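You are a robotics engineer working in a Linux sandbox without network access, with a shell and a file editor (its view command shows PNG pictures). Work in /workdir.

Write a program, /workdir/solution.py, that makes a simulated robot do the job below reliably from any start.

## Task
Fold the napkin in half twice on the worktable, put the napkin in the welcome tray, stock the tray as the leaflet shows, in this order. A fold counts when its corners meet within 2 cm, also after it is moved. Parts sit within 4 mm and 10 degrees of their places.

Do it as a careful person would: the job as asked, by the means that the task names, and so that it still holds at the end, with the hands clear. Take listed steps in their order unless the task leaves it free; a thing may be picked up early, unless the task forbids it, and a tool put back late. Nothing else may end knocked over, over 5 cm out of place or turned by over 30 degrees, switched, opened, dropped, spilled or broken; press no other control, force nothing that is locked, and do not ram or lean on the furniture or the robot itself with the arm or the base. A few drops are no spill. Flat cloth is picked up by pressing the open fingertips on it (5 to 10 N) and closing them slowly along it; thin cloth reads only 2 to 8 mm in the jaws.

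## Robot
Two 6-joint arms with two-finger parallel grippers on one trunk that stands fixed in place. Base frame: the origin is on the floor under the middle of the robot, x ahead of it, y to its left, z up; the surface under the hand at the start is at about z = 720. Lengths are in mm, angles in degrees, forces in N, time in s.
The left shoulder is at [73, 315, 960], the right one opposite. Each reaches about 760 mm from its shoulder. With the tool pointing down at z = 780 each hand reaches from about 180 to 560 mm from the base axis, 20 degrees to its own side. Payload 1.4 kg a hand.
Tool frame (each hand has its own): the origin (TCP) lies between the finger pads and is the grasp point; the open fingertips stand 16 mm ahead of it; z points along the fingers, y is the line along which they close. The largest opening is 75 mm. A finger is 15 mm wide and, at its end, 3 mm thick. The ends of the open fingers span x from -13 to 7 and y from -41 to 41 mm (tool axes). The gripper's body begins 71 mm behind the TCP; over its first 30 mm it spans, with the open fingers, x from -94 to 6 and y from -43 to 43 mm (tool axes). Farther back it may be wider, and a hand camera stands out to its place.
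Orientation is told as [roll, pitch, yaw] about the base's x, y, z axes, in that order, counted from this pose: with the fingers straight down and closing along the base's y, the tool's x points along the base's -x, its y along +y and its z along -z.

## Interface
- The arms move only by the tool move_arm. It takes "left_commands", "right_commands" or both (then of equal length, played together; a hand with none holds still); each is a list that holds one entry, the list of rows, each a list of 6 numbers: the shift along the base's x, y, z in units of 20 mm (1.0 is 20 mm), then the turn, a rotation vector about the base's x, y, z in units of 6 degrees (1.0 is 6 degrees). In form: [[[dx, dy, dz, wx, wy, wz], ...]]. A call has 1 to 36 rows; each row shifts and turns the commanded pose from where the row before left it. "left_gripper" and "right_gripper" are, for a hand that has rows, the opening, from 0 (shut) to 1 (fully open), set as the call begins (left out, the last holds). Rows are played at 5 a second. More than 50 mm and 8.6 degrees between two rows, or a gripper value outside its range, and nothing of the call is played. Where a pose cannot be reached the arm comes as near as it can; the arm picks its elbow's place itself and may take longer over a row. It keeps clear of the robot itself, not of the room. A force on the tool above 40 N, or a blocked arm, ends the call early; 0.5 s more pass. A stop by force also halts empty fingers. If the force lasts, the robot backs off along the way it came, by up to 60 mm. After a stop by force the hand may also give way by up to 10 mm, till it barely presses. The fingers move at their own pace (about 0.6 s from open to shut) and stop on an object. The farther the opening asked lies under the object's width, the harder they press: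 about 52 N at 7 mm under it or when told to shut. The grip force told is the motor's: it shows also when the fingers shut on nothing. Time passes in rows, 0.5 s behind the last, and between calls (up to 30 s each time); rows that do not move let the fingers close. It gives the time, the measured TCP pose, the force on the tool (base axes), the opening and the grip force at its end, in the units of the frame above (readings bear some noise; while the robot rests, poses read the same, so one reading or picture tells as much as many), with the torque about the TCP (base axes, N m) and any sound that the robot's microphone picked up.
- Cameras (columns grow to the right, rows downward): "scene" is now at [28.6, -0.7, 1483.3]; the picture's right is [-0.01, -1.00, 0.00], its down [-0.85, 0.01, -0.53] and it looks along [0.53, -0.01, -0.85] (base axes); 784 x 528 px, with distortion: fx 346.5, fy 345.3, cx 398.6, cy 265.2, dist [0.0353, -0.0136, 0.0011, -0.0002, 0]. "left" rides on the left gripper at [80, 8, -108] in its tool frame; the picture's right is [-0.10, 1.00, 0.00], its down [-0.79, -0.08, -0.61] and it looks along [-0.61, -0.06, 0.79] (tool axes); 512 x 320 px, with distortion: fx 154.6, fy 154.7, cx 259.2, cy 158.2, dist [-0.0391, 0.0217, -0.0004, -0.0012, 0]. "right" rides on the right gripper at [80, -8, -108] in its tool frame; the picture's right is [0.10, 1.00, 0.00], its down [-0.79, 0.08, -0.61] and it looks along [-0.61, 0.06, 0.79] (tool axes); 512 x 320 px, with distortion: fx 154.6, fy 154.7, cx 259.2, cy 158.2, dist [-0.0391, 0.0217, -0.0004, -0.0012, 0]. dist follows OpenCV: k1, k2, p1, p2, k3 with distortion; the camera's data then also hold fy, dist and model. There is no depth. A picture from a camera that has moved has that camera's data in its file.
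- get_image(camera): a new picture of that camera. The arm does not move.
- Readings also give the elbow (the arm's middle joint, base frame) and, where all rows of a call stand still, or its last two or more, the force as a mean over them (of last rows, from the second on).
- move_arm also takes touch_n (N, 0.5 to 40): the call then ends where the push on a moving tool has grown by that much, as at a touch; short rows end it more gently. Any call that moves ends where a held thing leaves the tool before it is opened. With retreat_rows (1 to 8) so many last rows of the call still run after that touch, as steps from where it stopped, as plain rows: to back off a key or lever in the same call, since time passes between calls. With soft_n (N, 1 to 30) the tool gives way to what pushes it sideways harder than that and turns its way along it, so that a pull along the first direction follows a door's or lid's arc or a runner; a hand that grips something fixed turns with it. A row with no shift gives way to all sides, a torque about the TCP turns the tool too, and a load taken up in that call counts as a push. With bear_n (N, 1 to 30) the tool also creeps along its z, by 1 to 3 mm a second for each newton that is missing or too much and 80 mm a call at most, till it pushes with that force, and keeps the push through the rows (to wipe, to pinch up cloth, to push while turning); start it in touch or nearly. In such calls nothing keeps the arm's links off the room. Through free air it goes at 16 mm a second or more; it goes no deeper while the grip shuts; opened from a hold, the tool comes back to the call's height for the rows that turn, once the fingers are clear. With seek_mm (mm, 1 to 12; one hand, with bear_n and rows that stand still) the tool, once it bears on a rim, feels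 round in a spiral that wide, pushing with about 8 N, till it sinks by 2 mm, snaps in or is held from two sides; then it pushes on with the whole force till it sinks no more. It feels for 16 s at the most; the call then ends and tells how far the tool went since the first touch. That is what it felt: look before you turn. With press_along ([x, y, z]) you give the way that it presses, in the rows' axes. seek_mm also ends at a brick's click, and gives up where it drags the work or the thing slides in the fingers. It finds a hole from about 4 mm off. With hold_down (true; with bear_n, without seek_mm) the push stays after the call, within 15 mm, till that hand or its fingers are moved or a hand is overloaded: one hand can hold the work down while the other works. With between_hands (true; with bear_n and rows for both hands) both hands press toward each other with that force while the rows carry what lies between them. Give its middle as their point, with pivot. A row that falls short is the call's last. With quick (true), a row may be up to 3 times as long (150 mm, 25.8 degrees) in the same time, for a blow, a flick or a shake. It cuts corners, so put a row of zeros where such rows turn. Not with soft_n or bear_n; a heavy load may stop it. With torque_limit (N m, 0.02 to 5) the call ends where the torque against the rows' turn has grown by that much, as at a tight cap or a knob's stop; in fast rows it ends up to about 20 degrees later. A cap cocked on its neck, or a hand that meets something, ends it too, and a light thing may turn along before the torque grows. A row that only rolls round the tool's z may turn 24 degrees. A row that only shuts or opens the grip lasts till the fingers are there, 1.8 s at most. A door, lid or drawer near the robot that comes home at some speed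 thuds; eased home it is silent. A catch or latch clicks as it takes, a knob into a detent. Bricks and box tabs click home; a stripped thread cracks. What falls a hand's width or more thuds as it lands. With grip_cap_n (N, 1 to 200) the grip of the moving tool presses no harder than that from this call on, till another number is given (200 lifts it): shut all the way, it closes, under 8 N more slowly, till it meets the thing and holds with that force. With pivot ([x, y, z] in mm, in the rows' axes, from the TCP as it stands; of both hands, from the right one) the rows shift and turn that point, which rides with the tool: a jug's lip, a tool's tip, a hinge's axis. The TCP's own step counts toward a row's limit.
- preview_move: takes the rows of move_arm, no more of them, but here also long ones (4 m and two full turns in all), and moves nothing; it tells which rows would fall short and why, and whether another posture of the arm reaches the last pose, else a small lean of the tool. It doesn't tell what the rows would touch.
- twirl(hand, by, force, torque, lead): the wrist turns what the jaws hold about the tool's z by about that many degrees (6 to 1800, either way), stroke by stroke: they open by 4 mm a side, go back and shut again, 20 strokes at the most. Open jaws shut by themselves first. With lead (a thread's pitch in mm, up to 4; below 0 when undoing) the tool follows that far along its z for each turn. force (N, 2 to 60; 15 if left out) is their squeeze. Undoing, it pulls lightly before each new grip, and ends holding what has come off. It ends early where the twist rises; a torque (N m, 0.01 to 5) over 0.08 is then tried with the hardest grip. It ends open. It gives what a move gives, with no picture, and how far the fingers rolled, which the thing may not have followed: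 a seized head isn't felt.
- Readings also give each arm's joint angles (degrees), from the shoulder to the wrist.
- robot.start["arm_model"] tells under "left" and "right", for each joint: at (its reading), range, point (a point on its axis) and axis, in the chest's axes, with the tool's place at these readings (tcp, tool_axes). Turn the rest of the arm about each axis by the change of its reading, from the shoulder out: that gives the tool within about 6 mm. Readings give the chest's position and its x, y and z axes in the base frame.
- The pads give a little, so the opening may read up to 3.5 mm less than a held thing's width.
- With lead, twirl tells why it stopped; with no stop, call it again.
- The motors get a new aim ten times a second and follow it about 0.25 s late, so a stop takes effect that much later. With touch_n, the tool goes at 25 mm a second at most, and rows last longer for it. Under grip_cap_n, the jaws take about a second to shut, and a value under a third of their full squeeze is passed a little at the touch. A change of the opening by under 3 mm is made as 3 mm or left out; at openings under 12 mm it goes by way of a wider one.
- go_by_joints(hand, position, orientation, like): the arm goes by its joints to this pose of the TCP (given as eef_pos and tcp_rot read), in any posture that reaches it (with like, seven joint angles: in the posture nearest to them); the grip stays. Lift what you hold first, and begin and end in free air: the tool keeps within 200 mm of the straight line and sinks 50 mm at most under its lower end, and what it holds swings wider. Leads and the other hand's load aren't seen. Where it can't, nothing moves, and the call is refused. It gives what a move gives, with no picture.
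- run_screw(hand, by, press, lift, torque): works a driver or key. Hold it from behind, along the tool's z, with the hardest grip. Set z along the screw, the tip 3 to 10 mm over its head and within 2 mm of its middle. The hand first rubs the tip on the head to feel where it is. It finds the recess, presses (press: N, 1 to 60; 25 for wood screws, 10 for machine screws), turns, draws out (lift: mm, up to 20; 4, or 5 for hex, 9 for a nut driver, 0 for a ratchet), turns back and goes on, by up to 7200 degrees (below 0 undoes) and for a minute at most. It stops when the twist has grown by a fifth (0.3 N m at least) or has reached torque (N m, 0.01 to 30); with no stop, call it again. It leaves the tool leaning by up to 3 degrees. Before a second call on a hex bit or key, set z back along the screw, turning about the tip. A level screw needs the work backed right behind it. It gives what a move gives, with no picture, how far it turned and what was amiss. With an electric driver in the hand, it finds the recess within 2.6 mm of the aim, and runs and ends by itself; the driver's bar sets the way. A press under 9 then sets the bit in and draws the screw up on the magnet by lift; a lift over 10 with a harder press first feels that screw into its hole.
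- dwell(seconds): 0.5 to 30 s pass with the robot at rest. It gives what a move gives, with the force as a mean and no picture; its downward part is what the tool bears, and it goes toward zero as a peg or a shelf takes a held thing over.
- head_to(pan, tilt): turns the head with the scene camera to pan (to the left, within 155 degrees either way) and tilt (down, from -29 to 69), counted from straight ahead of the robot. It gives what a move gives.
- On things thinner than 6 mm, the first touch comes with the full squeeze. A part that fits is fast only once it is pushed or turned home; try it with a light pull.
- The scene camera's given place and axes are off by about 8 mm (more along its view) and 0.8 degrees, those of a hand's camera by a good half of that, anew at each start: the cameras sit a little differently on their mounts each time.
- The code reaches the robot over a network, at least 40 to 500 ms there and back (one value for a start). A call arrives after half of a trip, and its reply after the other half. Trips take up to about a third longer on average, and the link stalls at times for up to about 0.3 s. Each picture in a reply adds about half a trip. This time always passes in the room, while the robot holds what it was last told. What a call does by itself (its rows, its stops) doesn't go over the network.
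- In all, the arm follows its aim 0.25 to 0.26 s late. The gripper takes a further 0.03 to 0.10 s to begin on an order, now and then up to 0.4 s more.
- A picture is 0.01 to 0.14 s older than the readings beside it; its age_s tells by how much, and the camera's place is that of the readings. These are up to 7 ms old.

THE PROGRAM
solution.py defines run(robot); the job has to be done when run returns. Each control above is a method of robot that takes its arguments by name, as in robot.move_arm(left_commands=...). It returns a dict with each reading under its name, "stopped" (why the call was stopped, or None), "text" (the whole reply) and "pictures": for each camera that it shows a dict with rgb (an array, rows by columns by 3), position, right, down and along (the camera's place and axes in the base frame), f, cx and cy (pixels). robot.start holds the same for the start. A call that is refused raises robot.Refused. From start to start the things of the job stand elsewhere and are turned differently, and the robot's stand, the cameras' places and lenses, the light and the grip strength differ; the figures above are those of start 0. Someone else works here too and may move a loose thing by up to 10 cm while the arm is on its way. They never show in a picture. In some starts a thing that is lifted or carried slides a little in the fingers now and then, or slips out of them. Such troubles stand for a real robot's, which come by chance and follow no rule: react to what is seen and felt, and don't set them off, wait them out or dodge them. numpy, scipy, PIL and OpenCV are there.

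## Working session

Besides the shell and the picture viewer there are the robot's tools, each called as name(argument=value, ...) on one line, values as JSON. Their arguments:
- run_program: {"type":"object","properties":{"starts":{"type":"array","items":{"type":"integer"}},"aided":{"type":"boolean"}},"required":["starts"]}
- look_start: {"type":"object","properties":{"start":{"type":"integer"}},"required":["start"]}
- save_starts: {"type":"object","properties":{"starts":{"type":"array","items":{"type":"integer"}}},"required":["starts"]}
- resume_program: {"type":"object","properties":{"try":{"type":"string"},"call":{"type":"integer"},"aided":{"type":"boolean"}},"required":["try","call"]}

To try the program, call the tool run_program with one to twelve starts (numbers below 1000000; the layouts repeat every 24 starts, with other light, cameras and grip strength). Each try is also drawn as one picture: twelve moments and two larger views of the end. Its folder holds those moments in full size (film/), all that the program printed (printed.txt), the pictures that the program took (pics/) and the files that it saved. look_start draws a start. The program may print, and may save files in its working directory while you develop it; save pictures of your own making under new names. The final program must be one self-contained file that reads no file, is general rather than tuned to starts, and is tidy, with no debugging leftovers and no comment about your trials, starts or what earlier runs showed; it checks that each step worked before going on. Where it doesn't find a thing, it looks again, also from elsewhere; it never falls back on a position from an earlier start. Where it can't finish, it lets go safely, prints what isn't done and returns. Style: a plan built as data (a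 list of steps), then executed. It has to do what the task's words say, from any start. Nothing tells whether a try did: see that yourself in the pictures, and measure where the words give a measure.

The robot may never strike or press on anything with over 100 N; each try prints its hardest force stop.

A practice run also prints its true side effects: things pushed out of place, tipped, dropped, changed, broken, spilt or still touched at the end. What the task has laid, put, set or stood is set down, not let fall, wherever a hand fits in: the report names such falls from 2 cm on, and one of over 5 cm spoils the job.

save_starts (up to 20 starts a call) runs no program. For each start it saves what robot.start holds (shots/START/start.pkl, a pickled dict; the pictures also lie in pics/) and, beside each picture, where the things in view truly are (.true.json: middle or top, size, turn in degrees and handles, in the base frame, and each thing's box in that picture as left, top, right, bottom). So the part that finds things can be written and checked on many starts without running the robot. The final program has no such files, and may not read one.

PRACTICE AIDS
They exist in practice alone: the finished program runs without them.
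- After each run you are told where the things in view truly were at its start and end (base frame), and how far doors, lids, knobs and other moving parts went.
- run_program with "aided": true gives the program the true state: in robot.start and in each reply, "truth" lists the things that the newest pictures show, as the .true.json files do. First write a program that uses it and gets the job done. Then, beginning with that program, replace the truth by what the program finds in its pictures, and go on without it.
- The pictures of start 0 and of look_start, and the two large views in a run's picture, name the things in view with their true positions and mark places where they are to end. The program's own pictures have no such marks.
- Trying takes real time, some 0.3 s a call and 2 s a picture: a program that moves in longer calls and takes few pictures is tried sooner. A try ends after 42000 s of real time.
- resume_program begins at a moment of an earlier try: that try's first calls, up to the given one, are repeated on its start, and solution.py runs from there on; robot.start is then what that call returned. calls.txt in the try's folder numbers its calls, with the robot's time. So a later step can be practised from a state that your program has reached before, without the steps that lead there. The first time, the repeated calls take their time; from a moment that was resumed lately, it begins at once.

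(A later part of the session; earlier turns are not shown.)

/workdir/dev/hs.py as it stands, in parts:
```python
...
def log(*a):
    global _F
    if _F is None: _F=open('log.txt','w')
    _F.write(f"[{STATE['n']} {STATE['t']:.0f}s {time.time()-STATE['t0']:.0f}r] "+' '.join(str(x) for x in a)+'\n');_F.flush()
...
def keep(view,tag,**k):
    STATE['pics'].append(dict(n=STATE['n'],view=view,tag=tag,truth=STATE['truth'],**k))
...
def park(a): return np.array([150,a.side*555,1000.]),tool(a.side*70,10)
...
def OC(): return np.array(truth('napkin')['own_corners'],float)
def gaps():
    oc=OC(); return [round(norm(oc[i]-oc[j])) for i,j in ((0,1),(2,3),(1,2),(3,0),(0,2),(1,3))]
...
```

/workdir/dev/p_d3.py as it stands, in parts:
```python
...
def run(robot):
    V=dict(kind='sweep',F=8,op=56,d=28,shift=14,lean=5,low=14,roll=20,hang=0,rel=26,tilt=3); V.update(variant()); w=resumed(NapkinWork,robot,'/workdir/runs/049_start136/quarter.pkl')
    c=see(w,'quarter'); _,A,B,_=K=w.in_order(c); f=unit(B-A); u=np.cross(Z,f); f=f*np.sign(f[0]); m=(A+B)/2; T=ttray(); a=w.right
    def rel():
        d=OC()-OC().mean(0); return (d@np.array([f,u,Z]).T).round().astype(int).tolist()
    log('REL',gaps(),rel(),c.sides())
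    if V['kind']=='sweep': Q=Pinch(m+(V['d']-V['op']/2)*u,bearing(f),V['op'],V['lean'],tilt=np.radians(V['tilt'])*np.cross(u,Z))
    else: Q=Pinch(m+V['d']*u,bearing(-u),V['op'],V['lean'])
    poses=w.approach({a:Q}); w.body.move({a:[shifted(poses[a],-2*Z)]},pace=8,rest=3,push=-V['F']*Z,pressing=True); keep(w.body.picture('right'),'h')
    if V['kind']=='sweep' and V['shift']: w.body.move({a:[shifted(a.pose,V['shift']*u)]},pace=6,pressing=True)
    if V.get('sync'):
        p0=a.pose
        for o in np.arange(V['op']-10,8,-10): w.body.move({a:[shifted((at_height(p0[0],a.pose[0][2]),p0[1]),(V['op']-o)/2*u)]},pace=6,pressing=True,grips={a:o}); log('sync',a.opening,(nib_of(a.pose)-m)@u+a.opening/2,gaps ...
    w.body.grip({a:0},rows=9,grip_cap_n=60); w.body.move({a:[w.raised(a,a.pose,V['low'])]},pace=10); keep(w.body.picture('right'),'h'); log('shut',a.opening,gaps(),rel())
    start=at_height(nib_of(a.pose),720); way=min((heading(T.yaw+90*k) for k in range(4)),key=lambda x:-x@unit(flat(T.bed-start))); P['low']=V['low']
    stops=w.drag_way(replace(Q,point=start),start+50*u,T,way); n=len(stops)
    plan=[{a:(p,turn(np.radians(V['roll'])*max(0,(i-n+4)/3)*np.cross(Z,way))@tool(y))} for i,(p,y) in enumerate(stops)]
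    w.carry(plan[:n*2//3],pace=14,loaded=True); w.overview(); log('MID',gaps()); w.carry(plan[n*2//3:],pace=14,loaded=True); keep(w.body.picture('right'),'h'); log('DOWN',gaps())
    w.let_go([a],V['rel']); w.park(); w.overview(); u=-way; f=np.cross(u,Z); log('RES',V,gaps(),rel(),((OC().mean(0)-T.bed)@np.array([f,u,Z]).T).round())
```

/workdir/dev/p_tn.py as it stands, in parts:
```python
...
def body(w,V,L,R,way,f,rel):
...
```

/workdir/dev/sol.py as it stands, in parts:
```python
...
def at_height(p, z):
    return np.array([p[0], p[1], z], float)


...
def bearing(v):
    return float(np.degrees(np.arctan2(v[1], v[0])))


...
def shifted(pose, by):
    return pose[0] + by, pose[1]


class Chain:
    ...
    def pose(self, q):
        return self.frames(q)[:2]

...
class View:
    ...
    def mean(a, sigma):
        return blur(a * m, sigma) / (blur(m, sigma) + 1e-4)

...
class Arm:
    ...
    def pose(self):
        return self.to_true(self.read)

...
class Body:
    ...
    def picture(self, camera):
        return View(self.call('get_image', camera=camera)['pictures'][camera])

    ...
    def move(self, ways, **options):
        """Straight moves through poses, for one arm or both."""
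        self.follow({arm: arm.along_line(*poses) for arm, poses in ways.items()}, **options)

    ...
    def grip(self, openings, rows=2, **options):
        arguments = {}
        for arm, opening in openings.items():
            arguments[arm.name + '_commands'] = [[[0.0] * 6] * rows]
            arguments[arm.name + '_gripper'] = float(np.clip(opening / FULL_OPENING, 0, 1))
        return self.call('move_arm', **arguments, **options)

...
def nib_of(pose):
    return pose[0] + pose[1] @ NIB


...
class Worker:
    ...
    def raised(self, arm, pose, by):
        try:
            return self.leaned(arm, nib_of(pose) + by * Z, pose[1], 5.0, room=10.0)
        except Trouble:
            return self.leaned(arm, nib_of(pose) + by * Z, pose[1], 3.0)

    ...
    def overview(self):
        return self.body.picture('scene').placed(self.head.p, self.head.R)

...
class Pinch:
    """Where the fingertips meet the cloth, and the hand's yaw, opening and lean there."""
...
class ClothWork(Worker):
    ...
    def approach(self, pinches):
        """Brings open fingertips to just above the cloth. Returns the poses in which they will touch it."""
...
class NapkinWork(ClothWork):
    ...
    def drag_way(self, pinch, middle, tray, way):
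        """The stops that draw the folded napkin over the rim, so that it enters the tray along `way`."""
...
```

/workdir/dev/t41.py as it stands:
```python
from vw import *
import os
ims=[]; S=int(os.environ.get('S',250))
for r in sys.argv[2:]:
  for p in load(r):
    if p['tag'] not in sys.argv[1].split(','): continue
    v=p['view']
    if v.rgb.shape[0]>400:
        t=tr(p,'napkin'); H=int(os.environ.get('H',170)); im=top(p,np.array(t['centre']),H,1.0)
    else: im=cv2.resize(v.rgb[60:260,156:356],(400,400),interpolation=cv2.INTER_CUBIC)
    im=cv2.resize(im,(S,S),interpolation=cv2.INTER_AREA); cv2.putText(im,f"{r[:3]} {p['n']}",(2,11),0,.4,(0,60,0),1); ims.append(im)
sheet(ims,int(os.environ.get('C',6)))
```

```bash
cd /workdir/runs; R=$(ls | tail -3); for r in $R; do grep -h "RES\|REL\|shut\|MID\|DOWN\|Error\|Trouble\|stopped" $r/log.txt | cut -c1-270; done; cd ../dev; C=6 S=250 python t41.py h,scene $R
```

```text
[1 0s 156r] REL [9, 17, 10, 13, 13, 8] [[5, 5, 1], [-1, -1, 2], [4, -8, -2], [-7, 4, -1]] [143.4 153.  146.4 142.7]
[13 252s 200r] shut 2.2 [21, 17, 16, 12, 13, 14] [[7, 6, 2], [-9, -7, 1], [7, -6, -2], [-4, 6, -1]]
[15 259s 236r] MID [19, 17, 16, 11, 12, 13]
[17 263s 255r] DOWN [21, 14, 18, 10, 11, 17]
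[22 273s 271r] RES {'kind': 'sweep', 'F': 8, 'op': 56, 'd': 28, 'shift': 14, 'lean': 5, 'low': 14, 'roll': 20, 'hang': 0, 'rel': 26, 'tilt': 3} [20, 14, 16, 10, 11, 16] [[6, 5, 4], [-10, -7, 0], [6, -5, -2], [-2, 7, -2]] [82. 19.  4.]
[1 0s 1r] REL [9, 17, 10, 13, 13, 8] [[5, 5, 1], [-1, -1, 2], [4, -8, -2], [-7, 4, -1]] [143.2 153.1 146.5 142.7]
[10 249s 52r] shut 1.5 [16, 18, 5, 14, 13, 21] [[4, 7, 2], [2, -9, 1], [3, -5, -2], [-9, 8, -1]]
[12 256s 78r] MID [31, 20, 15, 13, 17, 32]
[14 259s 96r] DOWN [33, 18, 19, 13, 16, 36]
[19 269s 111r] RES {'kind': 'par', 'F': 20, 'op': 36, 'd': 12, 'shift': 14, 'lean': 5, 'low': 14, 'roll': 0, 'hang': 0, 'rel': 26, 'tilt': 3} [31, 18, 18, 12, 15, 35] [[4, 11, 2], [4, -20, 2], [0, -3, -2], [-8, 13, -1]] [64. 53.  3.]
[1 0s 2r] REL [9, 17, 10, 13, 13, 8] [[5, 5, 1], [-1, -1, 2], [4, -8, -2], [-7, 4, -1]] [143.2 153.1 146.5 142.7]
[12 251s 41r] shut 0.0 [10, 18, 8, 13, 13, 12] [[5, 5, 1], [0, -3, 2], [3, -8, -2], [-8, 6, -1]]
[14 258s 47r] MID [10, 18, 8, 13, 13, 12]
[16 262s 51r] DOWN [10, 18, 8, 13, 13, 12]
[21 272s 59r] RES {'kind': 'sweep', 'F': 14, 'op': 40, 'd': 16, 'shift': 8, 'lean': 5, 'low': 14, 'roll': 20, 'hang': 0, 'rel': 26, 'tilt': 3} [10, 18, 8, 13, 13, 12] [[5, 5, 1], [0, -3, 2], [4, -8, -2], [-8, 5, -1]] [-65. 461.  -3.]
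```

View /workdir/dev/a.png

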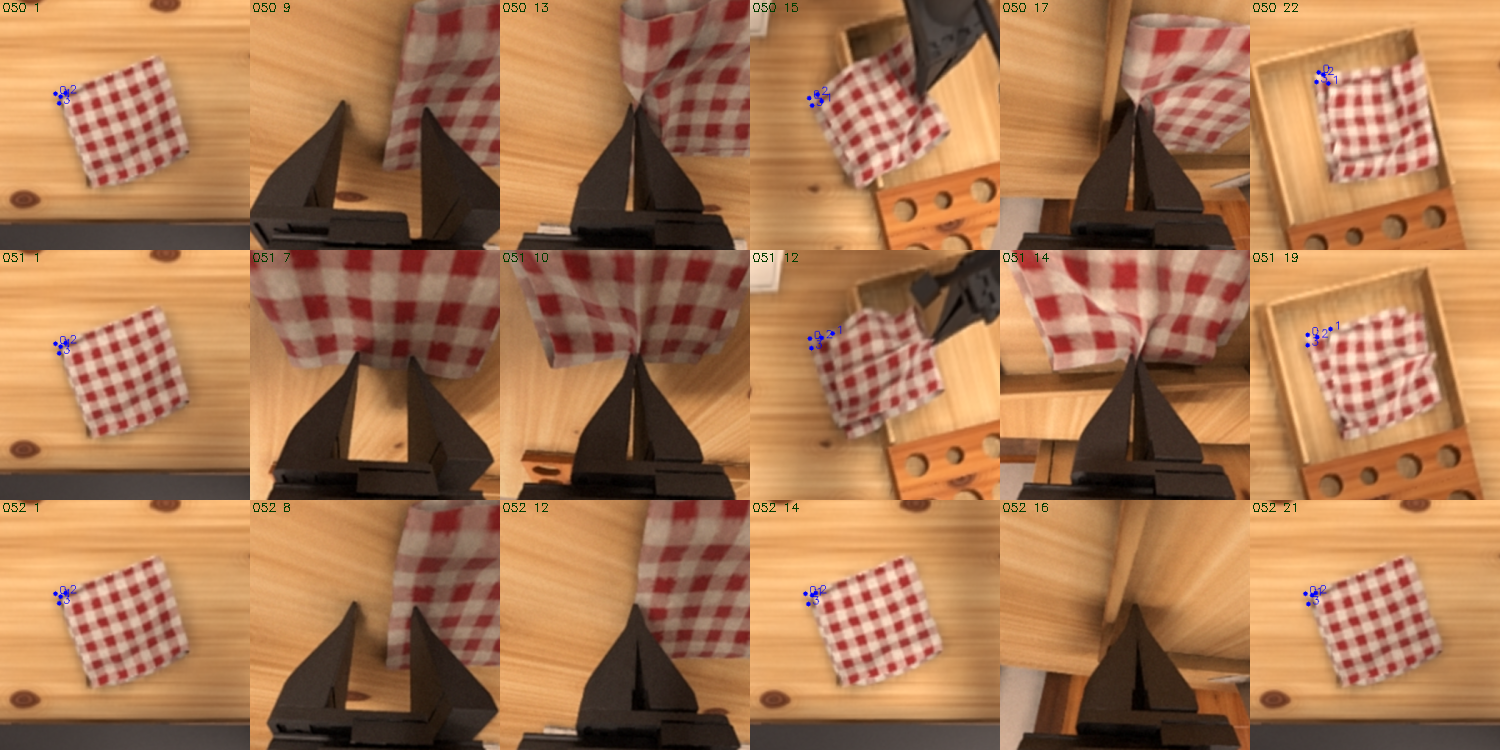

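```bash
cd /workdir/dev
python - <<'E'
s=open('p_d3.py').read()
s=s.replace("    w.body.grip({a:0},rows=9,grip_cap_n=60); w.body.move","""    if V.get('sync'):
        p0=a.pose
        for o in np.arange(V['op']-10,8,-10): w.body.move({a:[shifted((at_height(p0[0],a.pose[0][2]),p0[1]),(V['op']-o)/2*u)]},pace=6,pressing=True,grips={a:o}); log('sync',a.opening,(nib_of(a.pose)-m)@u+a.opening/2,gaps())
    w.body.grip({a:0},rows=9,grip_cap_n=60); w.body.move""")
s=s.replace("stops=w.drag_way(replace(Q,point=start),c.middle+(start-m)*.3,T,way)","stops=w.drag_way(replace(Q,point=start),start+50*u,T,way)")
open('p_d3.py','w').write(s)
E
cat > variants.txt <<'E'
dict(F=20,shift=0,d=30,op=44,tilt=0)
dict(F=10,shift=0,sync=1,d=32,op=48)
E
cp p_d3.py ../solution.py
```

```text
(no output)
```

resume_program(try="049_start136", call=97, aided=true)

```text
start 136: the program ran to its end; ended at 270 s after 20 calls; force stops 0; side effects: none; picture: runs/053_start136/film.png
truly, at the start (base frame, mm): napkin middle [407.0, 40.0, 742.0], its own corners [[412.0, 38.0, 720.0], [453.0, -40.0, 725.0], [351.0, 6.0, 721.0], [414.0, 132.0, 721.0]], 20% lying open; worktable top [610.0, -5.0, 720.0], turned -90.0 degrees; welcome tray top [545.0, -390.0, 726.0], turned 104.0 degrees; welcome tray middle [483.0, -405.0, 734.0], turned 104.0 degrees; schnapps flask middle [539.0, 496.0, 740.0], turned 2.0 degrees; cranberry jam jar middle [551.0, 266.0, 753.0], turned 166.0 degrees; apricot jam jar middle [261.0, 265.0, 753.0], turned -21.0 degrees; little honey jar middle [445.0, 290.0, 753.0], turned -90.0 degrees; pewter cup middle [278.0, 411.0, 751.0], turned 143.0 degrees; pewter cup middle [370.0, 370.0, 751.0], turned -90.0 degrees; souvenir cow bell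 middle [370.0, 290.0, 757.0], turned -90.0 degrees; wooden heart middle [267.0, 329.0, 759.0], turned -140.0 degrees; pantry board middle [410.0, 330.0, 724.0], turned -90.0 degrees
truly, at the end (base frame, mm): napkin middle [544.0, -404.0, 729.0], its own corners [[587.0, -310.0, 733.0], [588.0, -330.0, 731.0], [589.0, -318.0, 727.0], [577.0, -312.0, 728.0]], 26% lying open; worktable top [610.0, -5.0, 720.0], turned -90.0 degrees; welcome tray top [545.0, -390.0, 726.0], turned 104.0 degrees; welcome tray middle [483.0, -405.0, 734.0], turned 104.0 degrees; schnapps flask middle [539.0, 496.0, 740.0], turned 2.0 degrees; cranberry jam jar middle [551.0, 266.0, 753.0], turned 166.0 degrees; apricot jam jar middle [261.0, 265.0, 753.0], turned -21.0 degrees; little honey jar middle [445.0, 290.0, 753.0], turned -90.0 degrees; pewter cup middle [278.0, 411.0, 751.0], turned 143.0 degrees; pewter cup middle [370.0, 370.0, 751.0], turned -90.0 degrees; souvenir cow bell middle [370.0, 290.0, 757.0], turned -90.0 degrees; wooden heart middle [267.0, 329.0, 759.0], turned -140.0 degrees
```

resume_program(try="049_start136", call=97, aided=true)

```text
start 136: the program ran to its end; ended at 272 s after 22 calls; force stops 0; side effects: none; picture: runs/054_start136/film.png
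truly, at the start (base frame, mm): napkin middle [407.0, 40.0, 742.0], its own corners [[412.0, 38.0, 720.0], [453.0, -40.0, 725.0], [351.0, 6.0, 721.0], [414.0, 132.0, 721.0]], 20% lying open; worktable top [610.0, -5.0, 720.0], turned -90.0 degrees; welcome tray top [545.0, -390.0, 726.0], turned 104.0 degrees; welcome tray middle [483.0, -405.0, 734.0], turned 104.0 degrees; schnapps flask middle [539.0, 496.0, 740.0], turned 2.0 degrees; cranberry jam jar middle [551.0, 266.0, 753.0], turned 166.0 degrees; apricot jam jar middle [261.0, 265.0, 753.0], turned -21.0 degrees; little honey jar middle [445.0, 290.0, 753.0], turned -90.0 degrees; pewter cup middle [278.0, 411.0, 751.0], turned 143.0 degrees; pewter cup middle [370.0, 370.0, 751.0], turned -90.0 degrees; souvenir cow bell middle [370.0, 290.0, 757.0], turned -90.0 degrees; wooden heart middle [267.0, 329.0, 759.0], turned -140.0 degrees; pantry board middle [410.0, 330.0, 724.0], turned -90.0 degrees
truly, at the end (base frame, mm): napkin middle [543.0, -390.0, 729.0], its own corners [[584.0, -296.0, 733.0], [585.0, -316.0, 731.0], [588.0, -303.0, 727.0], [576.0, -297.0, 729.0]], 27% lying open; worktable top [610.0, -5.0, 720.0], turned -90.0 degrees; welcome tray top [545.0, -390.0, 726.0], turned 104.0 degrees; welcome tray middle [483.0, -405.0, 734.0], turned 104.0 degrees; schnapps flask middle [539.0, 496.0, 740.0], turned 2.0 degrees; cranberry jam jar middle [551.0, 266.0, 753.0], turned 166.0 degrees; apricot jam jar middle [261.0, 265.0, 753.0], turned -21.0 degrees; little honey jar middle [445.0, 290.0, 753.0], turned -90.0 degrees; pewter cup middle [278.0, 411.0, 751.0], turned 143.0 degrees; pewter cup middle [370.0, 370.0, 751.0], turned -90.0 degrees; souvenir cow bell middle [370.0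, 290.0, 757.0], turned -90.0 degrees; wooden heart middle [267.0, 329.0, 759.0], turned -140.0 degrees
```

```bash
cd /workdir/runs; R=$(ls | tail -2); for r in $R; do grep -h "RES\|sync \|shut\|MID\|DOWN\|Error\|Trouble\|stopped" $r/log.txt | sed 's/{.*}//' | cut -c1-200; done; cd ../dev; C=6 S=220 python t41.py h,scene $R
```

```text
[11 250s 42r] shut 2.2 [18, 18, 8, 13, 14, 18] [[5, 7, 2], [-2, -9, 2], [4, -6, -2], [-7, 8, -2]]
[13 257s 77r] MID [19, 18, 8, 12, 13, 21]
[15 260s 100r] DOWN [22, 14, 15, 11, 10, 23]
[20 270s 116r] RES  [20, 13, 13, 11, 10, 21] [[4, 7, 3], [0, -13, 1], [4, -1, -3], [-7, 7, -2]] [57. 60.  4.]
[8 246s 25r] sync 38.2 27.45698091259112 [9, 17, 9, 13, 14, 9]
[9 247s 33r] sync 28.0 35.20800752850925 [9, 17, 8, 14, 14, 10]
[10 248s 38r] sync 18.2 31.971362221743327 [9, 17, 9, 13, 13, 9]
[13 252s 55r] shut 7.5 [12, 17, 6, 13, 14, 13] [[5, 6, 2], [0, -5, 2], [3, -7, -2], [-8, 6, -1]]
[15 259s 84r] MID [20, 17, 10, 12, 12, 23]
[17 262s 103r] DOWN [21, 14, 15, 9, 10, 22]
[22 272s 121r] RES  [20, 14, 14, 9, 10, 21] [[2, 7, 3], [-1, -13, 1], [5, -1, -3], [-6, 8, -1]] [59. 75.  4.]
```

View /workdir/dev/a.png

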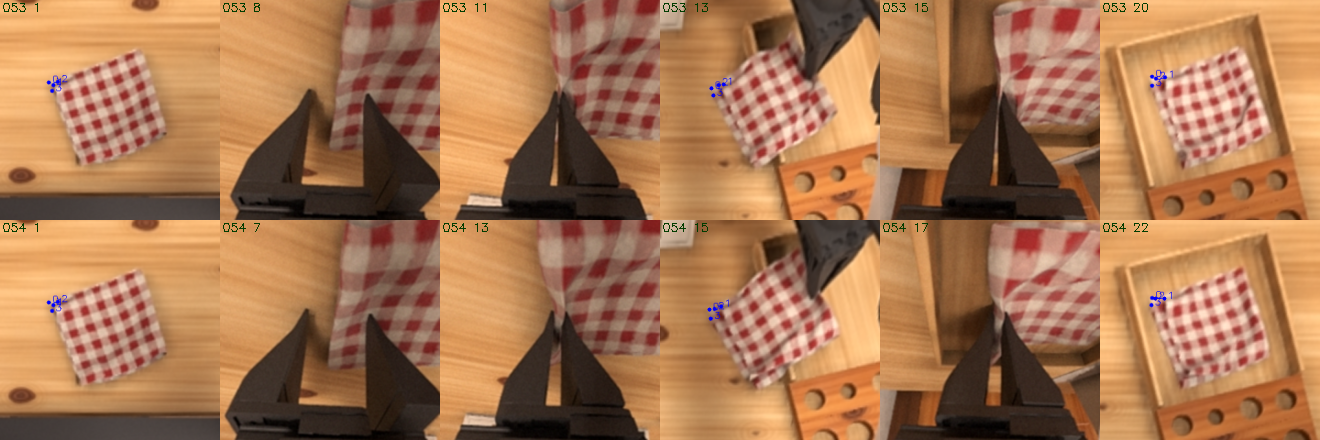

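```bash
cd /workdir/dev; python - <<'E'
s=open('p_d3.py').read()
s=s.replace("w.body.grip({a:0},rows=9,grip_cap_n=60); w.body.move({a:[w.raised(a,a.pose,V['low'])]},pace=10);","w.body.grip({a:V.get('close',0)},rows=9,grip_cap_n=V.get('cap',60)); log('shut0',a.opening,a.squeeze); w.body.move({a:[w.raised(a,a.pose,V['low'])]},pace=10);")
s=s.replace("log('MID',gaps())","log('MID',a.opening,a.squeeze,gaps())")
s+='''    if V.get('stroke'):
        m=at_height(OC().mean(0),728); p=m-42*u-35*f; Q=Pinch(p,bearing(f),0,10); poses=w.approach({a:Q})
        w.body.move({a:[shifted(poses[a],-1*Z)]},pace=8,rest=3,push=-V['stroke'][0]*Z,pressing=True); n=nib_of(a.pose); keep(w.body.picture('right'),'h')
        for k in range(3):
            w.body.move({a:[shifted(a.pose,V['stroke'][1]*u)]},pace=5,pressing=True); w.overview(); log('RES stroke',nib_of(a.pose)-n,a.force,gaps(),rel(),OC().mean(0)-m)
        w.body.move({a:[w.raised(a,a.pose,40)]},pace=10); w.park(); w.overview(); log('RES',gaps(),rel())
'''
open('p_d3.py','w').write(s)
E
cat > variants.txt <<'E'
dict(F=10,shift=0,sync=1,d=32,op=48,close=7.5,stroke=(4,7))
dict(F=10,shift=0,sync=1,d=32,op=48,close=0,cap=6,stroke=(8,7))
E
cp p_d3.py ../solution.py
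```

```text
(no output)
```

resume_program(try="049_start136", call=97, aided=true)

```text
start 136: the program ran to its end; ended at 297 s after 39 calls; force stops 0; side effects: none; picture: runs/055_start136/film.png
truly, at the start (base frame, mm): napkin middle [407.0, 40.0, 742.0], its own corners [[412.0, 38.0, 720.0], [453.0, -40.0, 725.0], [351.0, 6.0, 721.0], [414.0, 132.0, 721.0]], 20% lying open; worktable top [610.0, -5.0, 720.0], turned -90.0 degrees; welcome tray top [545.0, -390.0, 726.0], turned 104.0 degrees; welcome tray middle [483.0, -405.0, 734.0], turned 104.0 degrees; schnapps flask middle [539.0, 496.0, 740.0], turned 2.0 degrees; cranberry jam jar middle [551.0, 266.0, 753.0], turned 166.0 degrees; apricot jam jar middle [261.0, 265.0, 753.0], turned -21.0 degrees; little honey jar middle [445.0, 290.0, 753.0], turned -90.0 degrees; pewter cup middle [278.0, 411.0, 751.0], turned 143.0 degrees; pewter cup middle [370.0, 370.0, 751.0], turned -90.0 degrees; souvenir cow bell middle [370.0, 290.0, 757.0], turned -90.0 degrees; wooden heart middle [267.0, 329.0, 759.0], turned -140.0 degrees; pantry board middle [410.0, 330.0, 724.0], turned -90.0 degrees
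truly, at the end (base frame, mm): napkin middle [543.0, -379.0, 729.0], its own corners [[581.0, -284.0, 733.0], [584.0, -303.0, 731.0], [587.0, -292.0, 727.0], [574.0, -285.0, 729.0]], 27% lying open; worktable top [610.0, -5.0, 720.0], turned -90.0 degrees; welcome tray top [545.0, -390.0, 726.0], turned 104.0 degrees; welcome tray middle [483.0, -405.0, 734.0], turned 104.0 degrees; schnapps flask middle [539.0, 496.0, 740.0], turned 2.0 degrees; cranberry jam jar middle [551.0, 266.0, 753.0], turned 166.0 degrees; apricot jam jar middle [261.0, 265.0, 753.0], turned -21.0 degrees; little honey jar middle [445.0, 290.0, 753.0], turned -90.0 degrees; pewter cup middle [278.0, 411.0, 751.0], turned 143.0 degrees; pewter cup middle [370.0, 370.0, 751.0], turned -90.0 degrees; souvenir cow bell middle [370.0, 290.0, 757.0], turned -90.0 degrees; wooden heart middle [267.0, 329.0, 759.0], turned -140.0 degrees
```

resume_program(try="049_start136", call=97, aided=true)

```text
start 136: the program ran to its end; ended at 300 s after 41 calls; force stops 0; side effects: none; picture: runs/056_start136/film.png
truly, at the start (base frame, mm): napkin middle [407.0, 40.0, 742.0], its own corners [[412.0, 38.0, 720.0], [453.0, -40.0, 725.0], [351.0, 6.0, 721.0], [414.0, 132.0, 721.0]], 20% lying open; worktable top [610.0, -5.0, 720.0], turned -90.0 degrees; welcome tray top [545.0, -390.0, 726.0], turned 104.0 degrees; welcome tray middle [483.0, -405.0, 734.0], turned 104.0 degrees; schnapps flask middle [539.0, 496.0, 740.0], turned 2.0 degrees; cranberry jam jar middle [551.0, 266.0, 753.0], turned 166.0 degrees; apricot jam jar middle [261.0, 265.0, 753.0], turned -21.0 degrees; little honey jar middle [445.0, 290.0, 753.0], turned -90.0 degrees; pewter cup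 middle [278.0, 411.0, 751.0], turned 143.0 degrees; pewter cup middle [370.0, 370.0, 751.0], turned -90.0 degrees; souvenir cow bell middle [370.0, 290.0, 757.0], turned -90.0 degrees; wooden heart middle [267.0, 329.0, 759.0], turned -140.0 degrees; pantry board middle [410.0, 330.0, 724.0], turned -90.0 degrees
truly, at the end (base frame, mm): napkin middle [541.0, -382.0, 729.0], its own corners [[577.0, -284.0, 732.0], [581.0, -304.0, 731.0], [581.0, -293.0, 727.0], [569.0, -286.0, 728.0]], 27% lying open; worktable top [610.0, -5.0, 720.0], turned -90.0 degrees; welcome tray top [545.0, -390.0, 726.0], turned 104.0 degrees; welcome tray middle [483.0, -405.0, 734.0], turned 104.0 degrees; schnapps flask middle [539.0, 496.0, 740.0], turned 2.0 degrees; cranberry jam jar middle [551.0, 266.0, 753.0], turned 166.0 degrees; apricot jam jar middle [261.0, 265.0, 753.0], turned -21.0 degrees; little honey jar middle [445.0, 290.0, 753.0], turned -90.0 degrees; pewter cup middle [278.0, 411.0, 751.0], turned 143.0 degrees; pewter cup middle [370.0, 370.0, 751.0], turned -90.0 degrees; souvenir cow bell middle [370.0, 290.0, 757.0], turned -90.0 degrees; wooden heart middle [267.0, 329.0, 759.0], turned -140.0 degrees
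```

```bash
cd /workdir/runs; R=$(ls | tail -2); for r in $R; do grep -h "RES\|shut\|MID\|DOWN\|Error\|Trouble\|stopped" $r/log.txt | sed 's/{.*}//' | cut -c1-200; done
```

```text
[12 252s 46r] shut0 10.0 24.6
[14 253s 53r] shut 10.0 [11, 17, 7, 13, 14, 12] [[5, 6, 2], [0, -4, 2], [4, -7, -2], [-8, 5, -1]]
[16 260s 81r] MID 10.0 24.3 [23, 17, 13, 12, 12, 25]
[18 264s 98r] DOWN [22, 15, 15, 8, 12, 23]
[23 273s 114r] RES  [20, 15, 13, 8, 12, 22] [[1, 7, 3], [-1, -13, 1], [5, -2, -3], [-6, 8, -1]] [60. 76.  4.]
[31 285s 136r] RES stroke [0.5 1.6 0.9] [ 7.4 -2.3  0. ] [19, 15, 12, 8, 12, 21] [[1, 7, 3], [0, -12, 1], [5, -2, -3], [-6, 8, -1]] [0.  0.2 2. ]
[33 287s 144r] RES stroke [-0.1  5.3  0.9] [ 9.2 -1.8  0.8] [20, 15, 12, 8, 12, 22] [[1, 7, 3], [-1, -13, 1], [5, -3, -3], [-6, 8, -1]] [-1.   4.8  2. ]
[35 288s 152r] RES stroke [-0.4 10.9  0.9] [ 8.4 -0.9  0.7] [20, 15, 12, 8, 12, 22] [[1, 7, 3], [-1, -13, 1], [5, -3, -3], [-6, 8, -1]] [-2.  10.8  2. ]
[39 297s 164r] RES [19, 15, 12, 8, 12, 21] [[1, 7, 3], [0, -12, 1], [5, -2, -3], [-6, 8, -1]]
[12 252s 47r] shut0 12.5 5.8
[14 253s 53r] shut 12.2 [9, 17, 8, 13, 14, 11] [[5, 5, 2], [0, -2, 2], [3, -8, -2], [-8, 5, -1]]
[16 260s 76r] MID 12.2 5.2 [20, 17, 11, 12, 11, 24]
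[18 264s 92r] DOWN [22, 13, 14, 8, 11, 23]
[23 273s 111r] RES  [21, 13, 13, 8, 11, 22] [[2, 8, 2], [0, -14, 2], [3, -2, -2], [-6, 8, -2]] [56. 75.  4.]
[33 288s 133r] RES stroke [0.4 1.4 1.2] [ 8.1 -1.9  0.9] [20, 14, 12, 8, 11, 22] [[2, 7, 2], [1, -13, 2], [3, -2, -2], [-5, 8, -2]] [0.  0.5 1.5]
[35 289s 141r] RES stroke [-0.4  6.1  1.1] [ 7.8 -2.4  1.3] [21, 14, 12, 8, 11, 23] [[1, 7, 2], [1, -13, 2], [4, -2, -2], [-6, 8, -2]] [-1.5  5.5  1.5]
[37 291s 147r] RES stroke [-1.1 11.4  1.1] [ 7.3 -2.1  0.6] [20, 14, 12, 9, 11, 22] [[2, 8, 2], [1, -13, 2], [4, -2, -2], [-6, 8, -2]] [-3.2 11.2  1.5]
[41 299s 159r] RES [20, 14, 12, 9, 11, 22] [[2, 8, 2], [1, -13, 2], [4, -2, -2], [-6, 8, -2]]
```

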